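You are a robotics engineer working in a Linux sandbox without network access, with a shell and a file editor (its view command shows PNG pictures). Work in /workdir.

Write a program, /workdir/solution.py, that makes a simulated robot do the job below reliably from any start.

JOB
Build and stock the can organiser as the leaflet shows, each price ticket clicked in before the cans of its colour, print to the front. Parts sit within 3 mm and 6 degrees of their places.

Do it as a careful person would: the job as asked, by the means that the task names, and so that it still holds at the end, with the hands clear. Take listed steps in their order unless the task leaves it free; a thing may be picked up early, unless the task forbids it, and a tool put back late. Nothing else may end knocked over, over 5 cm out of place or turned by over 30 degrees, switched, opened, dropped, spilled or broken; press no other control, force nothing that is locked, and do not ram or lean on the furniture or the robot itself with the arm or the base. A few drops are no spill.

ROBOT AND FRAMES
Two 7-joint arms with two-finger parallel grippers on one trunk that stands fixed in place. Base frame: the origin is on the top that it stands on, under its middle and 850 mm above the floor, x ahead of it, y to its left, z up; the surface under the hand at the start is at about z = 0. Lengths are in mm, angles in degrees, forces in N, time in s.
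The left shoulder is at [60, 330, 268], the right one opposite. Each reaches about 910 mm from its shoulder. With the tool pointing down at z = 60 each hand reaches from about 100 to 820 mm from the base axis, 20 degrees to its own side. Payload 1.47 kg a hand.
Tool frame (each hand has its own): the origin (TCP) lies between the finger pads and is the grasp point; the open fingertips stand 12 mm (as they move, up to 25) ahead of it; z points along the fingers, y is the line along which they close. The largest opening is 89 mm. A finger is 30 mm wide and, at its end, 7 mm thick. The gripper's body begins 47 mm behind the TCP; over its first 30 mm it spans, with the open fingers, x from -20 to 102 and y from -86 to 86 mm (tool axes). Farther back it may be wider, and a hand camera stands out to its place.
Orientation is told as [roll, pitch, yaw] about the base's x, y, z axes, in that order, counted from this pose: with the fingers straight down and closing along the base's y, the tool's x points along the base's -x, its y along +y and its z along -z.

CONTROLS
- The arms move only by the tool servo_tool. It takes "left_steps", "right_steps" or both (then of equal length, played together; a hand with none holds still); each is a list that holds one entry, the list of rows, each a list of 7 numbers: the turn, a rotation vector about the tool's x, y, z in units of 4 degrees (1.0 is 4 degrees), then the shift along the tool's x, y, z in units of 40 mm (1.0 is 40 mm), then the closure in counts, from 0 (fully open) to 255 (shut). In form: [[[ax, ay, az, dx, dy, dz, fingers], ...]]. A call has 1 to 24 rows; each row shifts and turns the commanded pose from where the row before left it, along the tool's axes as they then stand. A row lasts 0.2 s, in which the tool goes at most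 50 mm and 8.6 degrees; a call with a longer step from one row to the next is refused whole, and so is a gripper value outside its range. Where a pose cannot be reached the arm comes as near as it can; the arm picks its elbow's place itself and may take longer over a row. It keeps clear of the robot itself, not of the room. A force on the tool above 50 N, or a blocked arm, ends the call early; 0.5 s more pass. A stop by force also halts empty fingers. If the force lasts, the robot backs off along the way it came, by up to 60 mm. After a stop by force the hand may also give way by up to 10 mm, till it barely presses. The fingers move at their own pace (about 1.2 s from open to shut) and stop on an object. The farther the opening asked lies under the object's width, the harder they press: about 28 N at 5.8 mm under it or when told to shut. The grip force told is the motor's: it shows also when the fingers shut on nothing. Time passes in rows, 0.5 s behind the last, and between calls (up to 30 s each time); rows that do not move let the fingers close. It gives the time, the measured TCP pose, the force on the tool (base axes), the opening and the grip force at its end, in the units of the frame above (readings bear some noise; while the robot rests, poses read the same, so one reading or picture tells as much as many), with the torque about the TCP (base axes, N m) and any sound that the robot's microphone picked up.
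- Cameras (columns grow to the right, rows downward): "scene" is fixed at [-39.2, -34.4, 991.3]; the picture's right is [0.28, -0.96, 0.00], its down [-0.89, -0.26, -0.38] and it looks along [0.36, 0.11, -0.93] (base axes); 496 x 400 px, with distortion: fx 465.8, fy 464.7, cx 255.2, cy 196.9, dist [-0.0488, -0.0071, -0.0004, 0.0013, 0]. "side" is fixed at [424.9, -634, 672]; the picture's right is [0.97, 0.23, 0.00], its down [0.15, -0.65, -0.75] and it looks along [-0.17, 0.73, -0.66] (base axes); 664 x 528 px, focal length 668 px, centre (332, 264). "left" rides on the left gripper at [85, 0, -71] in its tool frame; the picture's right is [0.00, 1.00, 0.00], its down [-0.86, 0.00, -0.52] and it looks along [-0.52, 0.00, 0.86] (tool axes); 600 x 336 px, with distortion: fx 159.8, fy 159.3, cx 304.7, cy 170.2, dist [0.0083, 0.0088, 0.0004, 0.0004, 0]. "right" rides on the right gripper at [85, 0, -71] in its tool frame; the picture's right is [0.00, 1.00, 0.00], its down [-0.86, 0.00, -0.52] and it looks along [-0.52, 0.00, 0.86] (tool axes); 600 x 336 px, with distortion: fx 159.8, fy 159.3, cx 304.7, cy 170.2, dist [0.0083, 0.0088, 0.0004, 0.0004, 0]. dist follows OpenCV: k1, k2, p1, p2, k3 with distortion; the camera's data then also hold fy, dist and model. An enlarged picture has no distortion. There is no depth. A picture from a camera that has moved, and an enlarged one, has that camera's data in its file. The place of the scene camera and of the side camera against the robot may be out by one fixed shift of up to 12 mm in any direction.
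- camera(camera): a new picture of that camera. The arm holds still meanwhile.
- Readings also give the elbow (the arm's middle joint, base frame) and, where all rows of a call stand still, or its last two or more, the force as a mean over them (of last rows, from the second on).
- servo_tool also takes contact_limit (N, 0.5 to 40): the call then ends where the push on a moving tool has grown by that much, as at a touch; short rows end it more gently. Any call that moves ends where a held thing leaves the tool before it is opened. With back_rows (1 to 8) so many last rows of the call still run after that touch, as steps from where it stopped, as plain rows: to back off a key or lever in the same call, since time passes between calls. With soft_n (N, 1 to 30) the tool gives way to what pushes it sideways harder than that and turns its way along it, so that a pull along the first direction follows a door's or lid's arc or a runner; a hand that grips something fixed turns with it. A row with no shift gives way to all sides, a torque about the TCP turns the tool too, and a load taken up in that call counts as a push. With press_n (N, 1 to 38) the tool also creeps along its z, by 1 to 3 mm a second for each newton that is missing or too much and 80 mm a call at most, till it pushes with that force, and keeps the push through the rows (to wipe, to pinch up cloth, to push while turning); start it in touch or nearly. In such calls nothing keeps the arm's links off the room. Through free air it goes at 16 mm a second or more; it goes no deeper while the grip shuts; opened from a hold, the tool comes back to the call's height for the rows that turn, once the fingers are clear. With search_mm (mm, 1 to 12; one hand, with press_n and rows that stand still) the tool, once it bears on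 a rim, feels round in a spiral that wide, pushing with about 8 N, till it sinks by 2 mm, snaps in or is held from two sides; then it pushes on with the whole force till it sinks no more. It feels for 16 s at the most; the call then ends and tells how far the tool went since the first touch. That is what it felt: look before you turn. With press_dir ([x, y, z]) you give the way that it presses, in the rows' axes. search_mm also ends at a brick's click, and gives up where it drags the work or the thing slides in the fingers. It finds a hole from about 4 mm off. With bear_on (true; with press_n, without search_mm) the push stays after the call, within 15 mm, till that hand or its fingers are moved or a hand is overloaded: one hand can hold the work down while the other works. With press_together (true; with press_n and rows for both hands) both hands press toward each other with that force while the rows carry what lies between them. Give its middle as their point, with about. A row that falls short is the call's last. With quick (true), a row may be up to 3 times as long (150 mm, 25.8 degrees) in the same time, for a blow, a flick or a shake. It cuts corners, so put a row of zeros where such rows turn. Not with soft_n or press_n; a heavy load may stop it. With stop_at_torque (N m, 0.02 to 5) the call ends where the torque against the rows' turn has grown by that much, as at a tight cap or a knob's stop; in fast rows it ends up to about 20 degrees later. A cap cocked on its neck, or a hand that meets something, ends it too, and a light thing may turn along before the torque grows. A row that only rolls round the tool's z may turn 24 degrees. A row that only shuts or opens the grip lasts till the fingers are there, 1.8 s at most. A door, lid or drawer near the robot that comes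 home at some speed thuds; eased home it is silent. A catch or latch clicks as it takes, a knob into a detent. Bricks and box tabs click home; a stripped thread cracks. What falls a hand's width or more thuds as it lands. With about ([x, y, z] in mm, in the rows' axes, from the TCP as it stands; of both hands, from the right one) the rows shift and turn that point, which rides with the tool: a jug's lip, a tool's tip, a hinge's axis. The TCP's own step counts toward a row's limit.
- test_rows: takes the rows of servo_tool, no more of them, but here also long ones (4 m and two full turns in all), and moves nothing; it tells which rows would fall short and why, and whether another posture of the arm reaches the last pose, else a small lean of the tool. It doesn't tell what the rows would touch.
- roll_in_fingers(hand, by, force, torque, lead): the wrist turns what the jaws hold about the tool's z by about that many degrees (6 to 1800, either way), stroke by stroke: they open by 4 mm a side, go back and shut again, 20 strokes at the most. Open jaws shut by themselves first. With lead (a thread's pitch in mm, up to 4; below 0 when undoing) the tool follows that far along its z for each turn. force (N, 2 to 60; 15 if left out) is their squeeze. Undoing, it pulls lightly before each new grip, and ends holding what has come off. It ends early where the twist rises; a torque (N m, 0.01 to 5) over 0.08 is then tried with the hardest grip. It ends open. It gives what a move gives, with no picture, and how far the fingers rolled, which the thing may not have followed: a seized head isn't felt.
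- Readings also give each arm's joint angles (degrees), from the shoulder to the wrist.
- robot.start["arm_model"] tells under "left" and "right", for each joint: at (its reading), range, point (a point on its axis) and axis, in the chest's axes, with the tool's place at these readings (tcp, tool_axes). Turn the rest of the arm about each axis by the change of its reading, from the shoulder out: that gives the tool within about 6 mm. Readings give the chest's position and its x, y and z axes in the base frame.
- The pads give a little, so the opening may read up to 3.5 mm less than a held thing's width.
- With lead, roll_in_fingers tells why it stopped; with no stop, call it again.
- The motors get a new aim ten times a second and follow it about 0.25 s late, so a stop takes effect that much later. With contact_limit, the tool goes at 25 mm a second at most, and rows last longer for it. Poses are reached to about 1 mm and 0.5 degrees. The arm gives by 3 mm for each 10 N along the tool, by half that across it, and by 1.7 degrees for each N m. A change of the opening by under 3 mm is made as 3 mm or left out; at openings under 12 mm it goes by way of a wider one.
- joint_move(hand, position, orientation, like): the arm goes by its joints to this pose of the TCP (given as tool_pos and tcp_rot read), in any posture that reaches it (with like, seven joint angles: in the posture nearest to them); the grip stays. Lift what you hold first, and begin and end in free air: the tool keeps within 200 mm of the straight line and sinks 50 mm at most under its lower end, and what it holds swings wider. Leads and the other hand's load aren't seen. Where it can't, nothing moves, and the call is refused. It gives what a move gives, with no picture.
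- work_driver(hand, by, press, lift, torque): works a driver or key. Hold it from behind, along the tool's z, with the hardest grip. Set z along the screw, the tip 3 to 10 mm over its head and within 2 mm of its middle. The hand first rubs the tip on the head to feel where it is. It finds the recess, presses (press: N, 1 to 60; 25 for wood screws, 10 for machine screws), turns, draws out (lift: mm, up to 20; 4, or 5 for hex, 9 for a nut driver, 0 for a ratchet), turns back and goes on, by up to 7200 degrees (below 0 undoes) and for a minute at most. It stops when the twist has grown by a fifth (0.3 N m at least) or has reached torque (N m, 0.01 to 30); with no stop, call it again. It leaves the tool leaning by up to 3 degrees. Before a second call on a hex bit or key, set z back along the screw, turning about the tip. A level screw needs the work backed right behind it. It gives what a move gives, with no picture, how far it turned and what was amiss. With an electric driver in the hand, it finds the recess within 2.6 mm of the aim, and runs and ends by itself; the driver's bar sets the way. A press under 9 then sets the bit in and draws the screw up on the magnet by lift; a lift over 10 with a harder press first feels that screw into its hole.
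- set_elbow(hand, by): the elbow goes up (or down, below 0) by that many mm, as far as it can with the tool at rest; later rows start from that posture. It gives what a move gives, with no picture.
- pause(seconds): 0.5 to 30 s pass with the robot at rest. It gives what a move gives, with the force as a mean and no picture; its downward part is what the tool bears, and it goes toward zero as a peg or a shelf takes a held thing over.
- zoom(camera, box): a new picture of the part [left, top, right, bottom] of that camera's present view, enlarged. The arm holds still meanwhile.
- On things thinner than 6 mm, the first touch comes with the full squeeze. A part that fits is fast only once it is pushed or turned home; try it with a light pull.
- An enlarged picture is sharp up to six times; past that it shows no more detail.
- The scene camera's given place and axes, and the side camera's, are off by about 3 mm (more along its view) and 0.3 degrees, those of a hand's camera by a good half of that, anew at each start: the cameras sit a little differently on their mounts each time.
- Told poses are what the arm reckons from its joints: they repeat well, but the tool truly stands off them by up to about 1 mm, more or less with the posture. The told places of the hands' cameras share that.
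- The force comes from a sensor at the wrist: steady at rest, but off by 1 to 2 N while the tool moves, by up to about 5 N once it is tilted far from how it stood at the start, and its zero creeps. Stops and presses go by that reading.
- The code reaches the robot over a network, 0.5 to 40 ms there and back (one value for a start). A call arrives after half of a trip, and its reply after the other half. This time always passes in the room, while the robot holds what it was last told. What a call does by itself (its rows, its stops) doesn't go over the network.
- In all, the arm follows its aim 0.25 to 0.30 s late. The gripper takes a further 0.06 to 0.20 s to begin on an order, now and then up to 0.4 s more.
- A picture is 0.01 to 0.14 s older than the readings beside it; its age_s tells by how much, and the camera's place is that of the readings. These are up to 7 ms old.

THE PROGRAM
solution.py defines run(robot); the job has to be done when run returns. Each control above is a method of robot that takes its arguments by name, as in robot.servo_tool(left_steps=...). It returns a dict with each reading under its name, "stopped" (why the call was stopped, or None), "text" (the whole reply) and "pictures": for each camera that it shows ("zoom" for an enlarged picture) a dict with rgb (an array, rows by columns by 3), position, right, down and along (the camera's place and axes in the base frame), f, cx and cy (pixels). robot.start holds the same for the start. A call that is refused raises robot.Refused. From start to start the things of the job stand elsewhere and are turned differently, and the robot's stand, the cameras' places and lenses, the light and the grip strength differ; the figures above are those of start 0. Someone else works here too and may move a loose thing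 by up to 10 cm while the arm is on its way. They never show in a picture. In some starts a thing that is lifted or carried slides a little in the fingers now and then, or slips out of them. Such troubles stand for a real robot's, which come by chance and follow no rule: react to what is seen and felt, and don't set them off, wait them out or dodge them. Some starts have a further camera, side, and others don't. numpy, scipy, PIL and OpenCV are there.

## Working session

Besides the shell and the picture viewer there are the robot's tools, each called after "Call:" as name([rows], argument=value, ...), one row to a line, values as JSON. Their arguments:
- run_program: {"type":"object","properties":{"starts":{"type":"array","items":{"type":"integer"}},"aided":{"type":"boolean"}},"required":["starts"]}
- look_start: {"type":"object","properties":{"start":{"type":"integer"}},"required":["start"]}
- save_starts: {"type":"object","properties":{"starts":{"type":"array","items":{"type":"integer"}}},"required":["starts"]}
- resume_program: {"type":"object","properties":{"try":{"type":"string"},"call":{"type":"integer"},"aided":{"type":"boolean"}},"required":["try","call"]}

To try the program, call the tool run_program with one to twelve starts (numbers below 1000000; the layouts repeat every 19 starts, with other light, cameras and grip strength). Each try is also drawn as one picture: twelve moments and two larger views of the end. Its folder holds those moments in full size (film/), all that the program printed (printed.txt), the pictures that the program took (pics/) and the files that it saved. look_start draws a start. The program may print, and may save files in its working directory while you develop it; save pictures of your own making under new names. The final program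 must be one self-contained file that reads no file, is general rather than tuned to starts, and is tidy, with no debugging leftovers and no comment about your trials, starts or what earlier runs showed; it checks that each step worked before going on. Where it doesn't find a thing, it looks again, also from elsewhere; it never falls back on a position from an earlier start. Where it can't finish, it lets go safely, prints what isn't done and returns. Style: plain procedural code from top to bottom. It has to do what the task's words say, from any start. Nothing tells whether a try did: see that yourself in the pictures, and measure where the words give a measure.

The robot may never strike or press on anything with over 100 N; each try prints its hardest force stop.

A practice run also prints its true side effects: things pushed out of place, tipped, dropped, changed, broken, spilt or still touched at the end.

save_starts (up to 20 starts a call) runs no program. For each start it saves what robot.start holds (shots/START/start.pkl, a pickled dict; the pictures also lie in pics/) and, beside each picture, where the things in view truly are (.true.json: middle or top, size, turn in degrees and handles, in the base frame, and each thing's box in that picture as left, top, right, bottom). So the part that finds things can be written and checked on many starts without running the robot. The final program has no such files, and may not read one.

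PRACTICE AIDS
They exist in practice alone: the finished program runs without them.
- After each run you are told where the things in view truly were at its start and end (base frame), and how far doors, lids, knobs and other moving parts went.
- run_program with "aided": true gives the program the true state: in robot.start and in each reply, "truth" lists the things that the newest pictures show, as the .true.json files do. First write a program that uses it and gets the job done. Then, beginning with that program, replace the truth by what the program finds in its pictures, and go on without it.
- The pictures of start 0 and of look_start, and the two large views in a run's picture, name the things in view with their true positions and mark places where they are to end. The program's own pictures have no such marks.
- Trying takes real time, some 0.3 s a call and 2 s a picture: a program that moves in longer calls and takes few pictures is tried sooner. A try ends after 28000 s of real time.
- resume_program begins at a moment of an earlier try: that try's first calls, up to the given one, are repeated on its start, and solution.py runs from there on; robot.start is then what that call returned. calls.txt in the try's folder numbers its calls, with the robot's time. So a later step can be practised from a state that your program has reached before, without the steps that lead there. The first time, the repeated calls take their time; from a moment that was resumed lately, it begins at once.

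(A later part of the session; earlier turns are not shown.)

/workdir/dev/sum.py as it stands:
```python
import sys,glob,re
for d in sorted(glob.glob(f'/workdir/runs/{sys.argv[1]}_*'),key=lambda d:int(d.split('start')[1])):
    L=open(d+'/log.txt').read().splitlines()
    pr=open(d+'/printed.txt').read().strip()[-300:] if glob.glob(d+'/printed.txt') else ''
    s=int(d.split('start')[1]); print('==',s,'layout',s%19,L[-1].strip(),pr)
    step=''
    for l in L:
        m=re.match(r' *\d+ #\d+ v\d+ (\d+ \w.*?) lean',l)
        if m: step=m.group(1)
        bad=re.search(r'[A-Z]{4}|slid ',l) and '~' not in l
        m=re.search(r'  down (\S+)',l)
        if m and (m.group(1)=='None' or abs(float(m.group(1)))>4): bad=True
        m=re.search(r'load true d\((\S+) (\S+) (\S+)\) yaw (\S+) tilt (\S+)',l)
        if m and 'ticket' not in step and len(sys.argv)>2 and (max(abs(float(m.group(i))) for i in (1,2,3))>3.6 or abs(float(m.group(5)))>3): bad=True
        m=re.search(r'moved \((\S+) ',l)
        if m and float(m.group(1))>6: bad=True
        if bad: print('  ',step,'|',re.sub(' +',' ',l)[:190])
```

```bash
cd /workdir && sed -n 330,600p src/b_plan.py; cat src/z_dev.py; cat dev/x_drop5.py
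```

```text
    """The grasps from the top, and the grasps from which a part can be passed on to one of those."""
    tops = [shift(x) @ grasp(kind, spin, lean) for x, spin, lean in product(TABS[kind], (0, 180), (0, 25, -25))]
    tops = tops or [grasp(kind, spin, 0) for spin in range(0, 360, 90)]
    return tops, [tool for tool, _ in all_grasps(kind) if any(hands_clear(kind, tool, top) for top in tops)]


def hand_overs(kind, tool):
    """How often a part that is held by this grasp has to change hands before it is held from the top."""
    if tilt_of(tool @ DOWN) < 50:
        return 0
    for count, grasps in enumerate(relay_grasps(kind), 1):
        if any(hands_clear(kind, tool, taking) for taking in grasps):
            return count
    return np.inf


def plan_pick_up(cell, part, seat):
    """Choose the hand, the grasp and the posture for picking up a part however it lies, or None."""
    if not in_reach(cell, part, seat):
        return None
    blocks, pose, lowest = obstacles(cell, part), grasp_frame(part), 0
    if part.kind != "can":
        lowest = transform(pose, profile(part.kind))[:, 2].min() - abs(pose[2, 1]) * SIZES[part.kind][1] / 2
    floor = block(shift(*pose[:2, 3], min(lowest, CARRIER_TOP) - 50), (400, 400, 50))
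    options = []
    for tool, cost in all_grasps(part.kind):
        tilt, gap = tilt_of(pose @ tool @ DOWN), open_gap(grip_width(part.kind, tool))
        fits = tilt < 62 and room_for(blocks + [floor], (pose @ tool)[None], gap)[0] > 0.5
        if fits and grips_alone(cell, part, tool):
            room = room_for(blocks, (pose @ tool)[None], gap, (6, 18, 36, 60))[0]
            options.append((20 + cost + tilt / 8 + 10 * hand_overs(part.kind, tool), tool, room))
    best = None
    for (effort, tool, room), hand in product(sorted(options, key=lambda option: option[0]), HANDS):
        if effort + 3 > (best.cost if best else 1e3):
            break
        if hand_overs(part.kind, tool) == 0 and not plan_delivery(cell, hand, held_part(part, tool), seat):
            effort += 12
        for row in stances_over(cell, hand, part, pose @ tool, room):
            if not best or effort + row[7] < best.cost:
                best = new_plan(part, hand, tool, row[:7], effort + row[7])
                best.lean = "fallen", tilt_of(pose @ tool @ DOWN), hand_overs(part.kind, tool), grip_width(part.kind, tool), room, len(options)  # DEV
    return best


def drag_paths(cell, part):
    """Some ways along which a fallen part can slide, shortest first, each as a list of shifts."""
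    balls = np.insert(edge_points(profile(part.kind), part.colour, 6)[:, :3], 3, 2, axis=1)
    blocks = obstacles(cell, part)[1:]
    # It is kept away from the edges of the top, behind the robot and beyond the rack.
    x, y, _ = middle_of(part)
    spots = [spot for spot in product(range(-300, 301, 12), repeat=2)
             if spot[0] >= min(-40 - x, 0) and spot[1] <= max(cell.anchor[1] + 75 - y, 0)]
    room = tool_gaps(blocks, np.array([shift(*spot) for spot in spots]) @ part.pose, balls)
    allowed = np.minimum(room[spots.index((0, 0))] - 4, 2 if cell.margins == MARGINS[0] else -3)
    free = {spot for spot, gap in zip(spots, room) if (gap > allowed).all()} - {(0, 0)}
    paths = [[(0, 0)]]
    for path in paths:
        for step in sorted(product((-12, 0, 12), repeat=2), key=np.linalg.norm):
            spot = tuple(np.add(path[-1], step))
            if spot in free:
                free.remove(spot)
                paths.append(path + [spot])
    paths = [path for path in paths[:560] if len(path) > 2]
    return paths[::len(paths) // 60 + 1]


def pushing(part, path):
    """The stroke that pushes a fallen part along the start of a path, from the ground behind it."""
    move, middle = np.array(path[:6][-1]), middle_of(part)
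    way = unit(move)
    rim = transform(part.pose, edge_points(profile(part.kind), part.colour, 2)[:, :3])
    rim = rim[np.abs((rim - middle)[:, :2] @ (way[1], -way[0])) < 10]
    rear = rim[np.argmin(rim[:, :2] @ way)]
    start = middle[:2] + way * ((rear - middle)[:2] @ way - 22)
    points = [(*start, level + 1.5) for level in (0, CARRIER_TOP, BASE_SIZE[2]) if level < rear[2]]
    return SimpleNamespace(starts=[(point, point[2]) for point in points], press=0,
                           path=np.linspace((0, 0), move + 12 * way, 7))


def drawing(part, path):
    """The stroke that draws a fallen part along a path by pressing on it, best where it is highest."""
    width, thickness, height = SIZES[part.kind]
    points = list(product((0, 12 - width / 2, width / 2 - 12), (0,), (height / 2, 8, height - 8)))
    points = transform(part.pose, points) + (0, 0, thickness / 2)
    costs = np.linalg.norm(points - middle_of(part), axis=1) / 8 - points[:, 2]
    return SimpleNamespace(starts=list(zip(points, costs)), press=8, path=path[:8])


def plan_stroke(cell, part, stroke):
    """Choose the hand, its pose and the posture for a stroke with the shut fingertips, or None."""
    options = sorted(product(stroke.starts, range(0, 360, 30), (0, 20, -20, 40, -40, 55, -55)),
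                     key=lambda option: option[0][1] + abs(option[2]) / 5)
    way_up = [shift(*stroke.path[-1], share * carry_height(cell, part)) for share in (0.5, 1)]
    blocks, moves = obstacles(cell, part), np.array([shift(*spot) for spot in stroke.path] + way_up)
    for ((point, _), yaw, lean), hand in product(options, active_first(cell)):
        tool = by_fingertips(upright(*point, yaw) @ DOWN, lean, 0)
        if not stroke.press and room_for([part_block(part)], tool[None], 0)[0] < 2:
            continue
        room = room_for(blocks, moves @ tool, 0, (3 if stroke.press else 0, 30, 60)).min()
        rows = stances_over(cell, hand, part, tool, room) if room > 1 else ()
        idle = arm_as_balls(cell, other(hand), cell.rest[other(hand)])
        for row in sorted(rows, key=lambda row: row[7])[:4]:
            joints, reached, _ = follow(hand, [row[:7]] * len(moves), moves @ tool, 12)
            if (reached & in_range(joints)).all() and arm_gaps(blocks, hand, joints, idle).min() > 12:
                plan = new_plan(part, hand, inverse(grasp_frame(part)) @ tool, row[:7], row[7])
                return imagine(plan, stroke=stroke)
    return None


def plan_drag(cell, part, seat):
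    """Plan to slide a fallen plate or ticket toward the nearest place where it can be picked up, or None."""
    paths = drag_paths(cell, part) if part.kind != "can" and in_reach(cell, part, seat) else []

    def can_be_picked_up(path):
        middle = middle_of(part) + (*path[-1], 0)
        on_carrier = any(is_over(carrier, middle) for carrier in cell.carriers.values())
        drop = middle[2] - CARRIER_TOP * on_carrier - SIZES[part.kind][1] / 2
        return plan_pick_up(*with_moved(cell, part, shift(*path[-1], -drop) @ laid_flat(part)), seat)

    useful = list(islice(filter(can_be_picked_up, paths), 6))
    for means, path in product((drawing, pushing) if part.stuck % 2 else (pushing, drawing), useful):
        plan = plan_stroke(cell, part, means(part, path))
        log(cell, "  drag path", means.__name__, path, plan and (plan.hand, tilt_of(grasp_frame(part) @ plan.grasp @ DOWN)))  # DEV
        if plan:
            plan.lean = means.__name__  # DEV
            return plan
    return None


def strain(joints):
    return np.abs((joints - EASY_JOINTS) / EASY_SPAN).max(1)


def plan_meeting(cell, part, grasps):
    """Where in the air both hands can hold a part by these grasps: its pose, and the postures to start from."""
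    left, right = grasps["left"], grasps["right"]
    across = unit(right[:3, 2] - left[:3, 2])
    ahead = unit(np.cross(left[:3, 2] + 0.01 * left[:3, 0], across))
    middle = shift(*(left[:3, 3] + right[:3, 3]) / 2)
    middle[:3, :3] = np.transpose([ahead, across, np.cross(ahead, across)])
    rng = np.random.default_rng(0)
    draws = rng.uniform((300, -130, 270, -45, -65, -50), (450, 130, 430, 45, 65, 50), (1200, 6))
    poses = np.array([nudge(draw) for draw in draws]) @ inverse(middle)
    blocks, strains = obstacles(cell, part), np.zeros(len(poses))
    for hand in HANDS:
        tools = poses @ grasps[hand]
        joints, reached = solve_arm(hand, np.tile(EASY_JOINTS, (len(poses), 1)), tools @ shift(z=-35))
        free = tool_gaps(blocks, tools, tool_balls(FULL_GAP)).min(1) > 25
        strains = np.maximum(strains, np.where(reached & free, strain(joints), np.inf))
    for pose in poses[np.argsort(strains)[:min(15, np.sum(strains < 1.3))]]:
        idle, starts = arm_as_balls(cell, other(cell.active), cell.rest[other(cell.active)]), {}
        for hand in active_first(cell):
            tool = pose @ grasps[hand]
            joints, cost = stances(blocks, hand, idle, tool, -70 * tool[:3, 2])
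            usable = (strain(joints) < 1) & untried(cell, hand, joints)
            if not usable.any():
                break
            starts[hand] = joints[usable][np.argmin(cost[usable])]
            idle = arm_as_balls(cell, hand, follow(hand, [starts[hand]], tool, 6)[0][0])
        if len(starts) == 2:
            log(cell, "  meeting", strains.min(), pose, starts["left"], starts["right"])  # DEV
            return pose, starts
    log(cell, "  no meeting", strains.min())  # DEV
    return None


def plan_hand_over(cell, seat):
    """The grasp with which the other hand is to take over the held part, and where they meet, or None."""
    held, taker = cell.held[cell.active], other(cell.active)
    kind, giving, options = held.part.kind, inverse(held.in_hand), []
    for taking, cost in all_grasps(kind):
        if hands_clear(kind, giving, taking):
            delivery = plan_delivery(cell, taker, held_part(held.part, taking), seat)
            cost += delivery.cost if delivery else 60 + 20 * abs(hand_overs(kind, taking) - 1)
            options.append((cost, taking))
    log(cell, "  hand-over options", len(options), sorted(option[0] for option in options)[:3])  # DEV
    for _, taking in sorted(options, key=lambda option: option[0])[:20]:
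        meeting = plan_meeting(cell, held.part, {cell.active: giving, taker: taking})
        if meeting:
            return SimpleNamespace(grasp=taking, pose=meeting[0], postures=meeting[1])
    return None


def seat_pose(base, step):
    _, _, x, y, yaw = LEAFLET[step]
    return base @ upright(x, y, 0, yaw)


def spare_parts(cell, step):
    """The loose parts that would do for a step: those that lie about, then the farthest first."""
    def order(part):
        distance = apart(part.pose, cell.base)[0]
        return stands(part) and part.misses > 1, stands(part) and distance > 120, -distance

    parts = [part for part in cell.parts if part.step is None and (part.kind, part.colour) == LEAFLET[step][:2]]
    return sorted(parts, key=order)


def free_slots(cell, part):
    """The places in the rack or on the tray where such a part has stood, and none stands now."""
    others = [item.pose for item in cell.parts if item is not part]
    return [slot for kind, slot in cell.vacated
            if kind == part.kind and all(apart(slot, pose)[0] > 35 for pose in others)]


def stopovers(cell, part, seat):
    """The free slots from which a part could be taken to its seat."""
    for slot, spin in product(free_slots(cell, part), (0, 180) if part.kind == "ticket" else (0,)):
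        if plan_transfer(*with_moved(cell, part, slot @ turn("z", spin)), seat):
            yield slot @ turn("z", spin)


def plan_stopover(cell, part, seat):
    """Plan to bring a part to a slot from which it can be taken to its seat, or None."""
    for slot in stopovers(cell, part, seat):
        plan = plan_transfer(cell, part, slot)
        if plan:
            return imagine(plan, stopover=slot)
    return None


def plan_step(cell, step):
    """Plan the next move for a step, with as much room to the furniture as can be had, or None."""
    seat = seat_pose(cell.base, step)
    for ranks in ((0, 1), (2,)):
        for margins, rank, part in product(MARGINS, ranks, spare_parts(cell, step)):
            cell.margins = margins
            planners = ((plan_transfer, plan_stopover, plan_pick_up) if stands(part) else
                        (plan_pick_up, plan_drag) if part.misses < 2 else (plan_drag, plan_pick_up))
            plan = rank < len(planners) and planners[rank](cell, part, seat)
            if plan:
                return plan
    return None


def hardest_step(cell, base, limit):
    """The cost of the hardest outer part that is still to come, were the base at this pose."""
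    worst = 0
    for step in reversed(range(len(LEAFLET))):
        kind, _, _, y, _ = LEAFLET[step]
        spare = [part for part in spare_parts(cell, step) if stands(part)][-1:]
        if spare and kind != "can" and abs(y) >= 66 and worst < limit:
            built = [SimpleNamespace(kind=LEAFLET[i][0], pose=seat_pose(base, i)) for i in range(step)]
            plan = plan_transfer(imagine(cell, base=base, parts=built + spare), spare[0], seat_pose(base, step))
            worst = max(worst, plan.cost if plan else np.inf)
    return worst


def best_slide(cell):
    """How far ahead the base has to be slid so that the hands can reach all of its places."""
    best, lowest = 0, np.inf
    for distance in (0, 25, -25, 45, -45, 70, 100, 130):
        if lowest < 22 or abs(distance) > 45 and lowest < np.inf:
            break
        cost = hardest_step(cell, shift(distance) @ cell.base, lowest - 4)
        if cost < lowest - 4:
            best, lowest = distance, cost
        log(cell, "   slide", distance, cost)  # DEV
    return best


import time as _time
_T0 = _time.time()
def _fmt(x):
    if isinstance(x, np.ndarray) and x.shape == (4, 4):
        return "<%.1f %.1f %.1f|%.1f>" % (*x[:3, 3], yaw_of(x))
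    if isinstance(x, np.ndarray) and x.ndim == 0: x = float(x)
    if isinstance(x, (np.ndarray, list, tuple)):
        return "(" + " ".join(_fmt(v) for v in x) + ")"
    if isinstance(x, (float, np.floating)):
        return ("%.2f" if abs(x) < 1 else "%.1f") % x
    return str(x)
def log(cell, *items, verbose=False):
    with open("log.txt", "a") as f:
        f.write("%4.0f #%d v%d %s%s\n" % (cell.readings["t"], _N[0], len(_V) - 1, "~" if verbose else "", " ".join(_fmt(x) for x in items)))
def heard(cell):
    return {k: v for k, v in cell.readings.items() if "sound" in k or "heard" in k}
def truth(cell, part, pose=None):
    things = cell.readings.get("truth")
    if not things: return ""
    things = things["things"] if isinstance(things, dict) else things
    c = transform(part.pose if pose is None else pose, [(0, 0, (SIZES[part.kind][2] - (0 if part.kind == "can" else TAB_DEPTH)) / 2)])[0]
    t = min(things, key=lambda t: np.linalg.norm(t["centre"] - c))
    d = np.round(t["centre"] - c, 1)
    if np.linalg.norm(d) > 45: return ""
    return "true d%s yaw %d tilt %s" % (_fmt(d), (t["yaw"] - yaw_of(part.pose if pose is None else pose) + 90) % 180 - 90, t.get("tilt"))
_N = [0]
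_call = call
def call(cell, control, **arguments):
    reply = _call(cell, control, **arguments)
    _N[0] += 1
    with open("replies.txt", "a") as f:
        f.write("#%d %s %s\n%s\n" % (_N[0], control, str(arguments)[:420], reply["text"][:1500]))
    if reply["stopped"] and ("contact_limit" not in arguments or "held" in reply["stopped"]): log(cell, "STOP", control, reply["stopped"][:110], verbose="it sank" in reply["stopped"])
    if reply.get("heard") not in (None, "snap"): log(cell, "HEARD", reply["heard"])
    return reply
import pickle as _pickle, copy as _copy, sys as _sys
_V = []
_look = look
def look(cell, camera, pose=None, size=None):
    view = _look(cell, camera, pose, size)
    state = _copy.deepcopy({k: v for k, v in vars(cell).items() if k not in ("robot", "readings")})
    state["readings"] = {k: v for k, v in cell.readings.items() if k != "pictures"}
    _V.append(dict(state=state, camera=camera, why=_sys._getframe(1).f_code.co_name, covers=list(view.covers)))
    with open("views.pkl", "ab") as f: _pickle.dump(_V[-1], f)
    return view


_deliver = deliver
_todo = {}
def _drop(cell, step, mode):
    rng = _todo["rng"]; hand = cell.active; held = cell.held[hand]; part = held.part; over = cell.aim[hand]
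    if mode == "slot":
        h = rng.uniform(0, 55)
        off = part.pose[:3, 1] * rng.uniform(2.5, 4) * rng.choice([-1, 1]) + part.pose[:3, 0] * rng.normal() * 1.5
        at = shift(*over[:3, 3])
        lean = at @ nudge([0, 0, 0, *part.pose[:3, 0] * rng.normal() * 2]) @ inverse(at)
        servo(cell, hand, (shift(*off) @ shift(z=-h) @ lean @ over, 30))
        set_fingers(cell, hand, open_gap(held.width) + 4)
        servo(cell, hand, (over, 30))
    else:
        plan = plan_delivery(cell, hand, held, seat_pose(cell.base, step))
        if not plan: return
        way = route(cell, hand, joints_of(cell, hand), plan.posture)
        h = rng.uniform(0.1, 0.95)
        pts = np.array([joints_of(cell, hand)] + way)
        travel(cell, hand, np.array([np.interp(h * (len(pts) - 1), range(len(pts)), pts[:, k]) for k in range(7)]))
        set_fingers(cell, hand, open_gap(held.width) + 4)
    set_fingers(cell, hand, 0)
    log(cell, "FORCED DROP", mode, h, part.pose, tilt_of(part.pose))


def deliver(cell, step, stopover, fallen):
    mode = None if fallen else _todo.pop(step, None)
    if mode and holds(cell, cell.active):
        _drop(cell, step, mode)
    return _deliver(cell, step, stopover, fallen)


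_STEPS = range(10)
def _choose(rng):
    for step in (rng.integers(0, 2), 2, rng.integers(3, 6), rng.integers(6, 8), rng.integers(8, 10)):
        _todo[int(step)] = str(rng.choice(["slot", "transit", "transit"]))


def run(robot):
    cell = new_cell(robot)
    survey(cell)
    rng = _todo["rng"] = np.random.default_rng(int(abs(cell.corrections["left"][0, 3]) * 1000))
    _choose(rng)
    for step in _STEPS:
        try:
            if step == 10: make_room(cell)
            for _ in range(10):
                if step in open_steps(cell):
                    try_step(cell, step)
        except Exception as trouble:
            log(cell, "TROUBLE", step, __import__("traceback").format_exc() if not isinstance(trouble, RuntimeError) else trouble)
            print("Stopped:", step, trouble)
            look(cell, cell.active)
            set_down(cell)
    for hand in cell.rest:
        travel(cell, hand, cell.rest[hand])
    print("open", [s for s in open_steps(cell) if s in _STEPS])
    log(cell, "end", _time.time() - _T0)
```

Call:
run_program(starts=[304,311])

```text
start 304: the program ran to its end; ended at 679 s after 493 calls; force stops 0; side effects: none; picture: runs/039_start304/film.png
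truly, at the start (base frame, mm): organiser base middle [287.0, 57.0, 9.0], turned -89.0 degrees; lane divider middle [355.0, 391.0, 39.0], turned 0.0 degrees; lane divider middle [355.0, 335.0, 39.0], turned 0.0 degrees; lane divider middle [355.0, 279.0, 39.0], turned 0.0 degrees; lane divider middle [355.0, 223.0, 39.0], turned 0.0 degrees; low stop middle [205.0, 379.0, 31.0], turned -90.0 degrees; low stop middle [205.0, 307.0, 31.0], turned -90.0 degrees; low stop middle [205.0, 235.0, 31.0], turned -90.0 degrees; tall stop middle [250.0, 379.0, 49.0], turned -90.0 degrees; tall stop middle [250.0, 307.0, 49.0], turned -90.0 degrees; tall stop middle [250.0, 235.0, 49.0], turned -90.0 degrees; stout can middle [285.0, -274.0, 72.0], turned 4.0 degrees; stout can middle [375.0, -124.0, 72.0], turned -21.0 degrees; pale ale can middle [276.0, -130.0, 72.0], turned 29.0 degrees; pale ale can middle [380.0, -196.0, 72.0], turned 4.0 degrees; pilsner can middle [280.0, -202.0, 72.0], turned 54.0 degrees
truly, at the end (base frame, mm): organiser base middle [287.0, 57.0, 9.0], turned -89.0 degrees; lane divider middle [295.0, -42.0, 41.0], turned -179.0 degrees; lane divider middle [295.0, 25.0, 41.0], turned -179.0 degrees; lane divider middle [295.0, 91.0, 41.0], turned 1.0 degrees; lane divider middle [294.0, 156.0, 41.0], turned 1.0 degrees; low stop middle [233.0, -9.0, 33.0], turned 91.0 degrees; low stop middle [232.0, 57.0, 33.0], turned -89.0 degrees; low stop middle [232.0, 123.0, 33.0], turned -89.0 degrees; tall stop middle [349.0, 58.0, 51.0], turned -89.0 degrees; tall stop middle [349.0, -7.0, 51.0], turned -89.0 degrees; tall stop middle [348.0, 124.0, 51.0], turned -89.0 degrees; stout can middle [318.0, 124.0, 74.0], turned -1.0 degrees; stout can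 middle [262.0, 124.0, 74.0], turned -2.0 degrees; pale ale can middle [263.0, 57.0, 74.0], turned 0.0 degrees; pale ale can middle [318.0, 58.0, 74.0], turned 1.0 degrees; pilsner can middle [263.0, -9.0, 74.0], turned -2.0 degrees
The organiser is built and stocked.

start 311: the program ran to its end; ended at 879 s after 617 calls; force stops 0; side effects: none; picture: runs/039_start311/film.png
truly, at the start (base frame, mm): organiser base middle [316.0, 103.0, 9.0], turned -87.0 degrees; lane divider middle [358.0, 447.0, 39.0], turned 2.0 degrees; lane divider middle [360.0, 391.0, 39.0], turned 2.0 degrees; lane divider middle [362.0, 335.0, 39.0], turned 2.0 degrees; lane divider middle [365.0, 279.0, 39.0], turned 2.0 degrees; low stop middle [208.0, 429.0, 31.0], turned -88.0 degrees; low stop middle [211.0, 357.0, 31.0], turned -88.0 degrees; low stop middle [214.0, 285.0, 31.0], turned -88.0 degrees; tall stop middle [253.0, 431.0, 49.0], turned -88.0 degrees; tall stop middle [256.0, 359.0, 49.0], turned -88.0 degrees; tall stop middle [259.0, 287.0, 49.0], turned -88.0 degrees; stout can middle [280.0, -229.0, 72.0], turned 0.0 degrees; stout can middle [370.0, -77.0, 72.0], turned 81.0 degrees; pale ale can middle [272.0, -69.0, 72.0], turned -31.0 degrees; pale ale can middle [380.0, -157.0, 72.0], turned 0.0 degrees; pilsner can middle [280.0, -157.0, 72.0], turned 50.0 degrees
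truly, at the end (base frame, mm): organiser base middle [316.0, 100.0, 9.0], turned -86.0 degrees; lane divider middle [331.0, 2.0, 41.0], turned -176.0 degrees; lane divider middle [327.0, 68.0, 41.0], turned 4.0 degrees; lane divider middle [322.0, 134.0, 41.0], turned -176.0 degrees; lane divider middle [318.0, 199.0, 41.0], turned 4.0 degrees; low stop middle [266.0, 31.0, 33.0], turned 94.0 degrees; low stop middle [262.0, 97.0, 33.0], turned -87.0 degrees; low stop middle [258.0, 163.0, 33.0], turned -86.0 degrees; tall stop middle [378.0, 104.0, 51.0], turned -86.0 degrees; tall stop middle [383.0, 39.0, 51.0], turned -86.0 degrees; tall stop middle [374.0, 171.0, 51.0], turned -86.0 degrees; stout can middle [343.0, 168.0, 74.0], turned 4.0 degrees; stout can middle [289.0, 165.0, 74.0], turned 5.0 degrees; pale ale can middle [293.0, 98.0, 74.0], turned 4.0 degrees; pale ale can middle [347.0, 102.0, 74.0], turned 4.0 degrees; pilsner can middle [297.0, 33.0, 74.0], turned 3.0 degrees
The organiser is built and stocked.
```

```bash
cd /workdir && sed -n 330,560p src/d_see.py
```

```text
def covered_by(view, parts):
    """The same view, in which these parts are known to hide what lies behind them."""
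    blocks = [part_block(part, -3 if part.kind == "can" else -1) for part in parts]
    return imagine(view, covers=view.covers + blocks)


def look(cell, camera, pose=None, size=None):
    """An enlarged view that takes in a box standing on a pose, or else all that the camera sees."""
    lens = cell.robot.start["pictures"][camera]
    frame = np.array(lens["rgb"].shape[1::-1])
    low, high = np.zeros(2), frame
    if camera in HANDS:
        call(cell, "pause", seconds=0.5)
    if pose is not None:
        mount = tool_pose(cell, camera) @ cell.mounts[camera] if camera in HANDS else camera_pose(lens)
        sight = SimpleNamespace(pose=mount, f=lens["f"], centre=(lens["cx"], lens["cy"]))
        corners = transform(pose, np.r_[rectangle(*size[:2]), rectangle(*size)])
        pixels = np.clip(project(sight, corners), 0, frame)
        half = max(np.max(np.ptp(pixels, axis=0) / frame), 0.17) * frame / 2
        middle = np.clip((pixels.min(0) + pixels.max(0)) / 2, half, frame - half)
        low, high = middle - half, middle + half
    reply = call(cell, "zoom", camera=camera, box=[int(value) for value in (*low, *high)])
    view = as_view(reply["pictures"]["zoom"], cell.corrections.get(camera, np.eye(4)))
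    view.calibrated = camera in cell.corrections
    for hand in HANDS:
        tool, gap = tool_pose(cell, hand), reading(cell, hand, "finger_gap")
        view.covers += [block(tool @ shift(0, side * (gap / 2 + 8), -50), (30, 15, 50 + fingertip(gap)))
                        for side in (-1, 1)] + [block(tool @ shift(z=-200), (44, 120, 160))]
    return covered_by(view, cell.parts)


def group_edges(view, pose, members):
    """Edge points of several parts, each given with its pose in the frame of the group."""
    return np.concatenate([np.zeros((0, 9))] + [
        carried(local, part_edges(view, pose @ local, part.kind, part.colour)) for part, local in members])


def empty_slots(cell):
    taken = [part.step for part in cell.parts]
    return [seat_pose(np.eye(4), step) @ shift(tab)
            for step, (kind, *_) in enumerate(LEAFLET) if step not in taken for tab in TABS[kind]]


def fit_base(cell, view, pose, reaches=(5, 2.5, 1.2)):
    """Fit the base, with the plates that stand in it."""
    members = [(part, seat_pose(np.eye(4), part.step)) for part in cell.parts
               if part.step is not None and part.kind != "can"]

    def edges_of(_, trial):
        return np.r_[base_edges(view, trial, empty_slots(cell)), group_edges(view, trial, members)]

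    level = upright(*pose[:2, 3], BASE_SIZE[2], yaw_of(pose))
    pose, _ = fit_pose([view], level, edges_of, reaches=reaches[:2])
    # Until a camera has been calibrated, it may be out along its line of sight.
    pose, share = fit_pose([view], pose, edges_of, (9, 9, 0 if view.calibrated else 1.5, 0, 0, 9), reaches[1:])
    return upright(*pose[:2, 3], BASE_SIZE[2], yaw_of(pose)), share


def fit_parts(view, pose, parts, doubt=LEVEL, reaches=(5, 2.5, 1.2)):
    """Fit parts that keep their places to each other. Returns the move that does it, and the share."""
    members = [(part, inverse(pose) @ part.pose) for part in parts]
    fitted, share = fit_pose([view], pose, lambda _, trial: group_edges(view, trial, members), doubt, reaches)
    return fitted @ inverse(pose), share


def fit_freely(views, part, pose, reaches, doubt=(6, 6, 6, 12, 12, 12)):
    """Fit a part that may lie in any way to several views. Returns the pose and the share."""
    middle = shift(z=SIZES[part.kind][2] / 2)

    def edges_of(view, trial):
        return carried(inverse(middle), part_edges(view, trial @ inverse(middle), part.kind, part.colour))

    fitted, share = fit_pose(views, pose @ middle, edges_of, doubt, reaches)
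    return fitted @ inverse(middle), share


def slope_field(views, colour, twins, axes):
    """At each point of a grid, the way in which the views show the colour to grow, leaving out its twins."""
    grid = np.stack(np.meshgrid(*axes, indexing="ij"), -1)
    field = np.zeros(grid.shape, np.float32)
    for view in views:
        image = cv2.GaussianBlur(view.image, (0, 0), 1.5)
        for twin in twins:
            width, thickness, height = np.add(SIZES[twin.kind], (3, 3, 1.5))
            corners = transform(twin.pose, np.r_[rectangle(width, thickness), rectangle(width, thickness, height)])
            cv2.fillConvexPoly(image, cv2.convexHull(project(view, corners).astype(np.int32)), (np.nan,) * 3)
        colours = sample(image, project(view, grid).reshape(len(grid), -1, 2)).reshape(grid.shape)
        tint = colours @ TINTS[colour]
        slope = np.stack(np.gradient(tint if colour == "black" else np.maximum(tint, 0)), -1)
        size = np.linalg.norm(slope, axis=3) + 0.02 + 0.05 * colours.mean(3)
        field += np.nan_to_num(slope / size[..., None]) / len(views)
    return field


def search_freely(views, part, twins, middle, radius=130, grain=2.5):
    """Poses round a middle at which the outline of a plate or ticket, lying in any way, matches the views."""
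    low = np.r_[middle[:2] - radius, -5]
    axes = [np.arange(start, start + span, grain) for start, span in zip(low, (2 * radius, 2 * radius, 115))]
    sharp = slope_field(views, part.colour, twins, axes)
    fields = {blur: gaussian_filter(sharp, np.array([blur, blur, blur, 0]) / grain) for blur in (4, 3, 2, 1.4, 1)}
    centre = shift(z=SIZES[part.kind][2] / 2)
    edges = carried(inverse(centre), edge_points(profile(part.kind), part.colour, SIZES[part.kind][0] / 7))
    inward = np.cross(edges[:, 3:6], (0, 1, 0))
    rng, found = np.random.default_rng(0), []

    def scores(poses, field):
        places = np.clip((transform(poses, edges[:, :3]) - low) / grain + 0.5, 0, np.subtract(field.shape[:3], 1))
        slopes = field[tuple(np.moveaxis(places.astype(int), 2, 0))]
        return ((slopes @ poses[:, :3, :3]) * inward).sum(2).mean(1)

    def scatter(count, distance, degrees):
        moves = np.tile(np.eye(4), (count, 1, 1))
        moves[:, :3, :3] = Rotation.from_rotvec(np.radians(rng.normal(0, degrees, (count, 3)))).as_matrix()
        moves[:, :3, 3] = rng.normal(0, distance, (count, 3))
        return moves

    # Many random poses for each way to lie: flat, on its side or head, anyhow, or high up. The best are improved.
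    for lie, spread, highest in ((turn("x", 90), 9, 22), (turn("y", 90), 1, 18), (turn("y", 180), 1, 18),
                                 (np.eye(4), 150, 22), (turn("x", 90), 14, 80)):
        poses = np.array([turn("z", yaw) @ lie for yaw in range(360)])[rng.integers(0, 360, 70000)]
        poses = poses @ scatter(len(poses), 0, spread)
        poses[:, 2, 3] = rng.uniform(0, highest, len(poses)) - transform(poses, edges[:, :3])[..., 2].min(1)
        poses[:, :2, 3] = middle[:2] + rng.uniform(-radius, radius, (len(poses), 2)) * 0.85
        for count, (blur, field) in zip((1800, 800, 300, 150, 100), fields.items()):
            poses = poses[np.argsort(-scores(poses, field))[:count]]
            for _ in range(5):
                trials = np.tile(poses, (5, 1, 1)) @ scatter(5 * count, 0.6 * blur, min(1.6 * blur, spread))
                trials = np.r_[poses, trials]
                poses = trials[scores(trials, field).reshape(6, count).argmax(0) * count + np.arange(count)]
        enough = len(found) + 3
        for pose in poses[np.argsort(-scores(poses, sharp))]:
            distinct = all(apart(pose, item)[0] > 6 or pose[:3, 2] @ item[:3, 2] < 0.96 for item in found)
            found += [pose] * (distinct and len(found) < enough)
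    return [pose @ inverse(centre) for pose in found]


def is_clear(cell, part):
    """Whether the middle of a part's top is well away from all that is known."""
    top = transform(part.pose, [(0, 0, SIZES[part.kind][2])])
    return gaps(obstacles(cell), top[None], np.zeros(1)).min() > 16


def is_vacant(cell, kind, pose):
    """Whether a part at this pose would lie outside of the furniture and the known parts."""
    width, _, height = SIZES[kind]
    points = list(product(np.linspace(-0.4, 0.4, 5) * width, (0,), np.linspace(0.2, 0.8, 3) * height))
    blocks = furniture_blocks(cell) + [part_block(part) for part in cell.parts]
    room = gaps(blocks, transform(pose, points)[:, None], np.zeros(1))
    return np.median(room.min(1)) > 2.5


def spot_part(cell, views, part, middle):
    """The pose in which these views show a plate or ticket round a middle, however it lies, or None."""
    poses = search_freely(views, part, [item for item in cell.parts if item.colour == part.colour], middle)
    for view, z in zip(views, (CARRIER_TOP, CARRIER_TOP + TAB_DEPTH) * 2):
        standing = search(view, top_edges(part.kind, part.colour), np.r_[middle[:2], z], 130, range(0, 180, 3), 5)
        poses += [pose for pose, _ in standing if all(apart(pose, item.pose)[0] > 22 for item in cell.parts)][:2]
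    spins = (0, 180) if part.kind == "ticket" else (0,)
    fits = [fit_freely(views, part, pose @ turn("z", spin), (2, 1.2))
            for pose in poses + [part.pose] if is_vacant(cell, part.kind, pose) for spin in spins]
    fits.sort(key=lambda fit: -fit[1])
    fits += [fit_freely(views, part, pose, (5, 2.5, 1.2)) for pose in [fit[0] for fit in fits[:4]] + [part.pose]]
    pose, share = max((fit for fit in fits if is_vacant(cell, part.kind, fit[0])),
                      key=lambda fit: fit[1], default=(part.pose, 0))
    log(cell, "spotted", part.kind, part.colour, pose, share, "tilt", np.degrees(np.arccos(pose[2, 2])), truth(cell, part, pose), [fit[1] for fit in fits])  # DEV
    return pose if share > 0.48 else None


def may_be_can(cell, views, colour, pose):
    """Whether a fallen can has room at this pose, and the views show a sleeve of its colour there."""
    foot, sleeve = (np.concatenate([ring_colours(view, pose, heights) for view in views])
                    for heights in ((11, 14), (22, 36, 44, 52, 60)))
    ground = obstacles(imagine(cell, anchor=None, parts=[]))
    sunk = gaps(ground, transform(pose[None], [(0, 0, SIZES["can"][2] / 2)]), np.zeros(1)).min() < 10
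    if sunk or colour_name(sleeve) != colour or not is_vacant(cell, "can", pose):
        return False
    # An empty lane looks much like a black can, but for the bright foot.
    return colour != "black" or len(foot) > 15 and np.median(foot.min(1)) > 1.8 * np.median(sleeve.min(1))


def spot_fallen_can(cell, views, part, middle):
    """The pose in which these views show a can that lies or leans round a middle, or None."""
    centre = shift(z=(CAN_RINGS[2][0] + CAN_RINGS[4][0]) / 2)
    lie = turn("y", 90) @ inverse(centre)
    edges = carried(lie, can_edges(SimpleNamespace(pose=shift(z=1e4)), lie, part.colour))
    edges[:, 2] = 22 * (edges[:, 2] > 11)
    fits = [(pose @ lie, score) for view, z in product(views, (27, 43, 65, 95))
            for pose, score in search(view, edges, np.r_[middle[:2], z], 130, range(0, 360, 8), 3, grain=3)]

    def best(count):
        likely = [fit for fit in fits if may_be_can(cell, views, part.colour, fit[0])]
        return sorted(likely, key=lambda fit: -fit[1])[:count]

    # The likeliest poses are improved, at last also with the two ends changed over.
    for count, ways, reaches in ((24, (0,), (8, 4, 2)), (5, (0, 180), (6, 3, 1.5)), (2, (0, 180), (3, 1.2))):
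        fits = [fit_freely(views, part, pose @ centre @ turn("y", way) @ inverse(centre), reaches, ROUND)
                for pose, _ in best(count) for way in ways]
    fits = best(2)  # DEV
    log(cell, "fallen can", part.colour, [(middle_of(imagine(part, pose=pose)), tilt_of(pose), share, truth(cell, part, pose), [can_colour(view, pose) for view in views]) for pose, share in fits], verbose=True)  # DEV
    cell.last_fits = fits  # DEV
    return next((pose for pose, share in best(1) if share > 0.47), None)


def spot_can(cell, views, part, middle):
    """The pose in which these views show a can round a middle, standing or fallen, or None."""
    rim, best, highest = rim_edges(RIM_RADII[::2]), None, 0.35
    for view, z in product(views[:2], (0, CARRIER_TOP)):
        for pose, _ in search(view, rim, np.r_[middle[:2], z], 130, count=8, grain=1.5, lines=True):
            colours = [can_colour(some, pose) for some in views]
            if colours.count(part.colour) > 1 and is_clear(cell, imagine(part, pose=pose)):
                score = np.mean([search(some, rim, pose[:3, 3], 2, grain=1, lines=True)[0][1] for some in views])
                log(cell, "can spotted", pose, score, colours, verbose=True)  # DEV
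                if score > highest:
                    best, highest = pose, score
    return spot_fallen_can(cell, views, part, middle) if best is None else best
```

```bash
cd /workdir && python3 dev/sum.py 039; for s in 304 311; do echo == $s; grep -n "SLIPPED" runs/039_start$s/log.txt; done; awk '/SLIPPED/{c=45} c&&c--' runs/039_start304/log.txt | cut -c1-220 | tail -60
```

```text
== 304 layout 0 679 #493 v85 end 853.7 The organiser is built and stocked.
   2 tall stop red right |  147 #124 v31 down 5.3 0 (-0.10 -0.30 0.80) ()
   3 low stop green right |  176 #145 v34 down 4.1 0 (0.60 0.60 0.80) ()
== 311 layout 7 879 #617 v101 end 1143.1 The organiser is built and stocked.
   0 tall stop red left |  70 #68 v20 down 6.7 0 (-0.40 0.10 0.60) ()
   1 tall stop red left |  88 #83 v22 STOP servo_tool stopped in row 5 (left hand): the held thing left the tool; the commanded pose is now the measured one
   1 tall stop red left |  88 #83 v22 SLIPPED OUT ()
   1 tall stop red left |  91 #87 v23 LOST tall stop red <256.4 358.8 16.0|-87.5> None ()
   1 tall stop red left |  128 #114 v30 NO DELIVERY None
   1 tall stop red left |  131 #116 v30 STOP joint_move stopped (left hand): the held thing left the tool; the commanded pose is now the measured one
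   1 tall stop red left |  131 #116 v30 HEARD thud
   1 tall stop red left |  131 #116 v30 SLIPPED OUT (thud)
   1 tall stop red left |  131 #116 v30 LOST tall stop red <242.1 389.6 18.4|179.5> (292.0 233.9 190.9) (thud)
   1 tall stop red left |  168 #140 v36 NO DELIVERY None
   1 tall stop red left |  190 #152 v36 HANDED OVER True
   4 low stop green right |  277 #218 v46 down 8.1 0 (-0.30 -0.10 0.00) ()
   6 divider white left |  360 #269 v52 down 18.7 0 (0.00 -0.10 0.10) ()
   11 can blue left |  519 #382 v70 RIGHTING 11
   14 can blue left |  611 #449 v79 STOP joint_move stopped (left hand): the held thing left the tool; the commanded pose is now the measured one
   14 can blue left |  611 #449 v79 HEARD thud
   14 can blue left |  611 #449 v79 SLIPPED OUT (thud)
   14 can blue left |  611 #449 v79 LOST can blue <280.5 -157.0 16.0|51.0> (300.2 -69.3 162.1) (thud)
   14 can blue left |  667 #479 v84 NO DELIVERY None
   14 can blue left |  691 #492 v84 HANDED OVER True
   14 can blue left |  696 #494 v84 NO DELIVERY <380.1 -156.8 16.0|0.0>
== 304
== 311
40:  88 #83 v22 SLIPPED OUT ()
58: 131 #116 v30 SLIPPED OUT (thud)
244: 611 #449 v79 SLIPPED OUT (thud)
```

View /workdir/runs/039_start311/film.png

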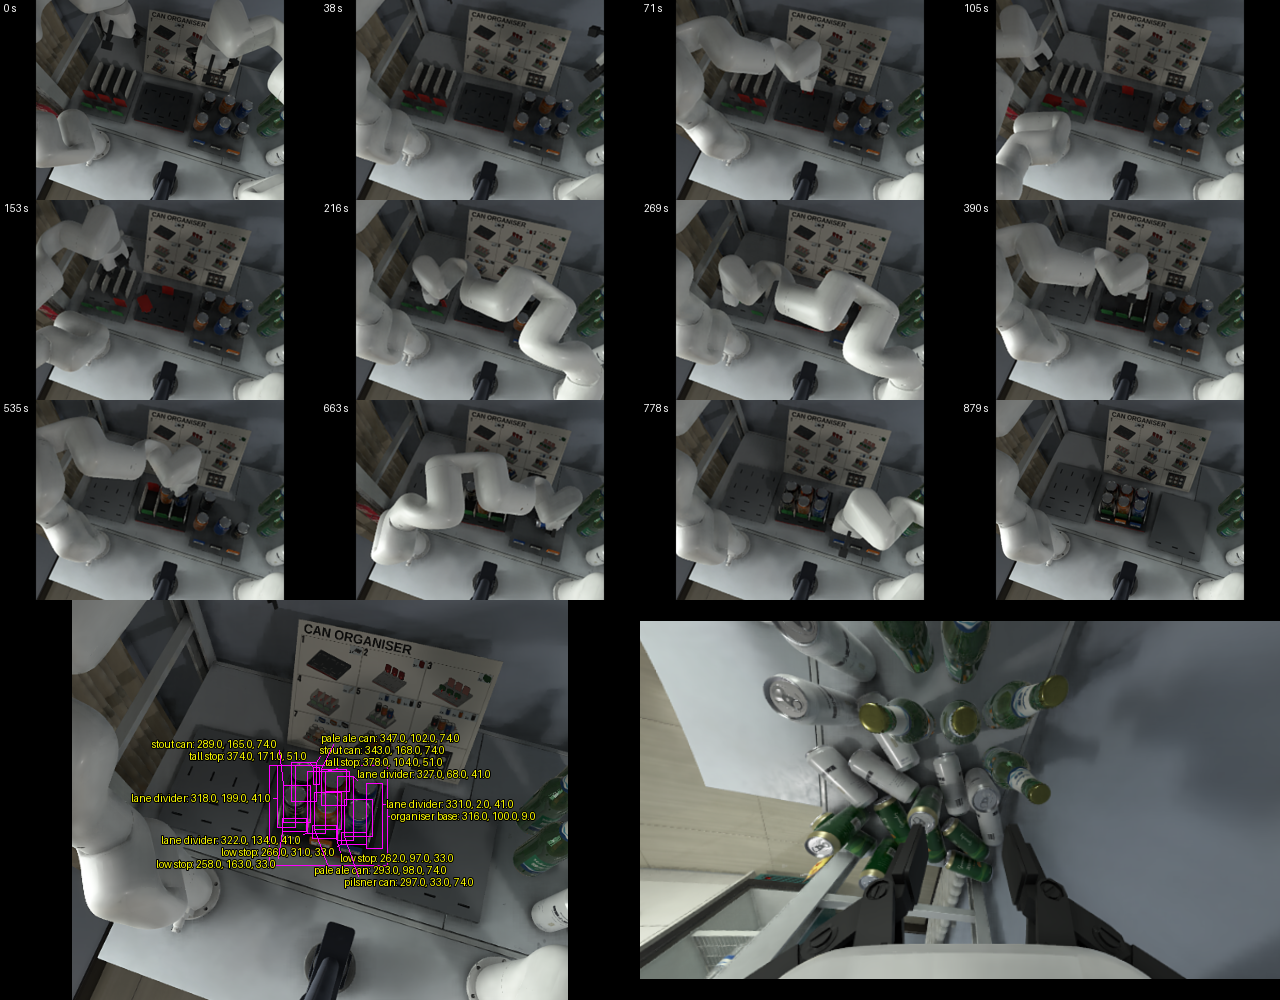

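```bash
cd /workdir && sed -n 240,290p runs/039_start311/log.txt | cut -c1-330; grep -a "leant on" runs/039_*/replies.txt | head
```

```text
 607 #446 v79 ~  grip 52.8 (-0.20 0.30 0.30)
 608 #447 v79 ~  grip 52.8 (-0.20 0.50 0.40)
 611 #449 v79 STOP joint_move stopped (left hand): the held thing left the tool; the commanded pose is now the measured one
 611 #449 v79 HEARD thud
 611 #449 v79 SLIPPED OUT (thud)
 611 #449 v79 LOST can blue <280.5 -157.0 16.0|51.0> (300.2 -69.3 162.1) (thud)
 633 #465 v83 ~can spotted <313.7 -168.3 0.0|0.0> 0.06 (blue blue blue blue)
 633 #465 v83 ~fallen can blue (((313.4 -185.4 41.8) 89.5 0.64  (blue blue blue blue)) ((313.4 -185.4 41.8) 89.5 0.63  (blue blue blue blue)))
 633 #465 v83 14 can blue left lean (fallen 0.50 1 53 21.8 140) cost 33.0 None
 659 #474 v84   seen None 0.21 False False 
 663 #476 v84   reached 0.69 (-0.20 0.10 0.00)
 665 #477 v84 ~  grip 52.8 (-0.60 0.40 0.00)
 666 #478 v84 ~  grip 52.8 (-0.40 0.70 0.10)
 667 #479 v84 NO DELIVERY None
 667 #479 v84   hand-over options 4 (31.0 31.0 31.0)
 667 #479 v84   meeting 0.51 <371.5 150.1 296.2|-101.4> (-2.7 -19.7 -9.9 128.1 53.1 100.0 59.8) (53.1 -14.8 -2.1 105.1 10.0 64.4 -29.3)
 686 #488 v84   taker (0.01 0.55 -0.75) 
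 687 #489 v84 ~  grip 52.8 (-2.4 -0.40 0.40)
 688 #490 v84 ~  grip 52.8 (-2.5 -0.10 0.40)
 691 #492 v84 HANDED OVER True
 696 #494 v84 NO DELIVERY <380.1 -156.8 16.0|0.0>
 702 #496 v84   load 
 710 #499 v84   down 1.0 (-0.30 -0.20 -0.10) ()
 710 #499 v84 ~  let go (-0.30 -0.20 -0.10)
 713 #501 v84 14 can blue right lean 0 cost 10.5 None
 717 #505 v85   seen <379.3 -156.4 16.0|111.0> 0.49 (0.89 111.0) 0.00 
 720 #507 v85 ~  reached -0.70 (-0.20 -0.10 -0.60)
 722 #508 v85 ~  grip 52.8 (-0.30 -0.20 -0.20)
 723 #509 v85 ~  grip 52.8 (-0.20 0.20 -0.40)
 730 #514 v86 ~  base <316.6 100.6 18.0|3.6> moved (0.92 0.31) 0.66
 730 #514 v86   load 
 737 #517 v86   down -0.40 (-0.40 0.10 -2.7) ()
 737 #517 v86 ~  let go (-0.40 0.10 -2.7)
 741 #521 v87   seen <296.9 33.1 18.0|2.0> 0.57 (0.32 1.6) 0.00 
 741 #521 v87   check <-0.3 -0.1 0.0|-1.6> 0.32 -0.08
 741 #521 v87 15 can black right lean 0 cost 9.3 None
 746 #525 v88   seen <370.2 -77.1 16.0|80.0> 0.57 (0.60 1.0) 0.00 
 750 #527 v88 ~  reached 0.00 (-0.70 0.00 -0.80)
 752 #528 v88 ~  grip 52.8 (-0.40 0.00 -0.80)
 753 #529 v88 ~  grip 52.8 (-0.50 0.00 -0.60)
 760 #534 v89 ~  base <316.5 100.9 18.0|3.6> moved (0.38 0.04) 0.66
 760 #534 v89   load 
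 768 #537 v89   down 0.10 (-0.70 0.10 -2.4) ()
 768 #537 v89 ~  let go (-0.70 0.10 -2.4)
 772 #541 v90   seen <288.9 165.3 18.0|3.0> 0.51 (0.10 0.60) 0.00 
 772 #541 v90   check <0.1 -0.0 0.0|-0.6> 0.10 -0.01
 772 #541 v90 16 ticket blue right lean 0 cost 8.1 None
 780 #546 v91   seen <200.1 -84.6 16.0|-90.1> 1.0 (0.45 0.43) 0.43 
 783 #548 v91 ~  reached -0.40 (-0.70 0.40 -0.20)
 785 #549 v91 ~  grip 48.0 (-0.70 0.70 0.00)
 786 #550 v91 ~  grip 48.0 (-0.60 0.50 0.20)
```

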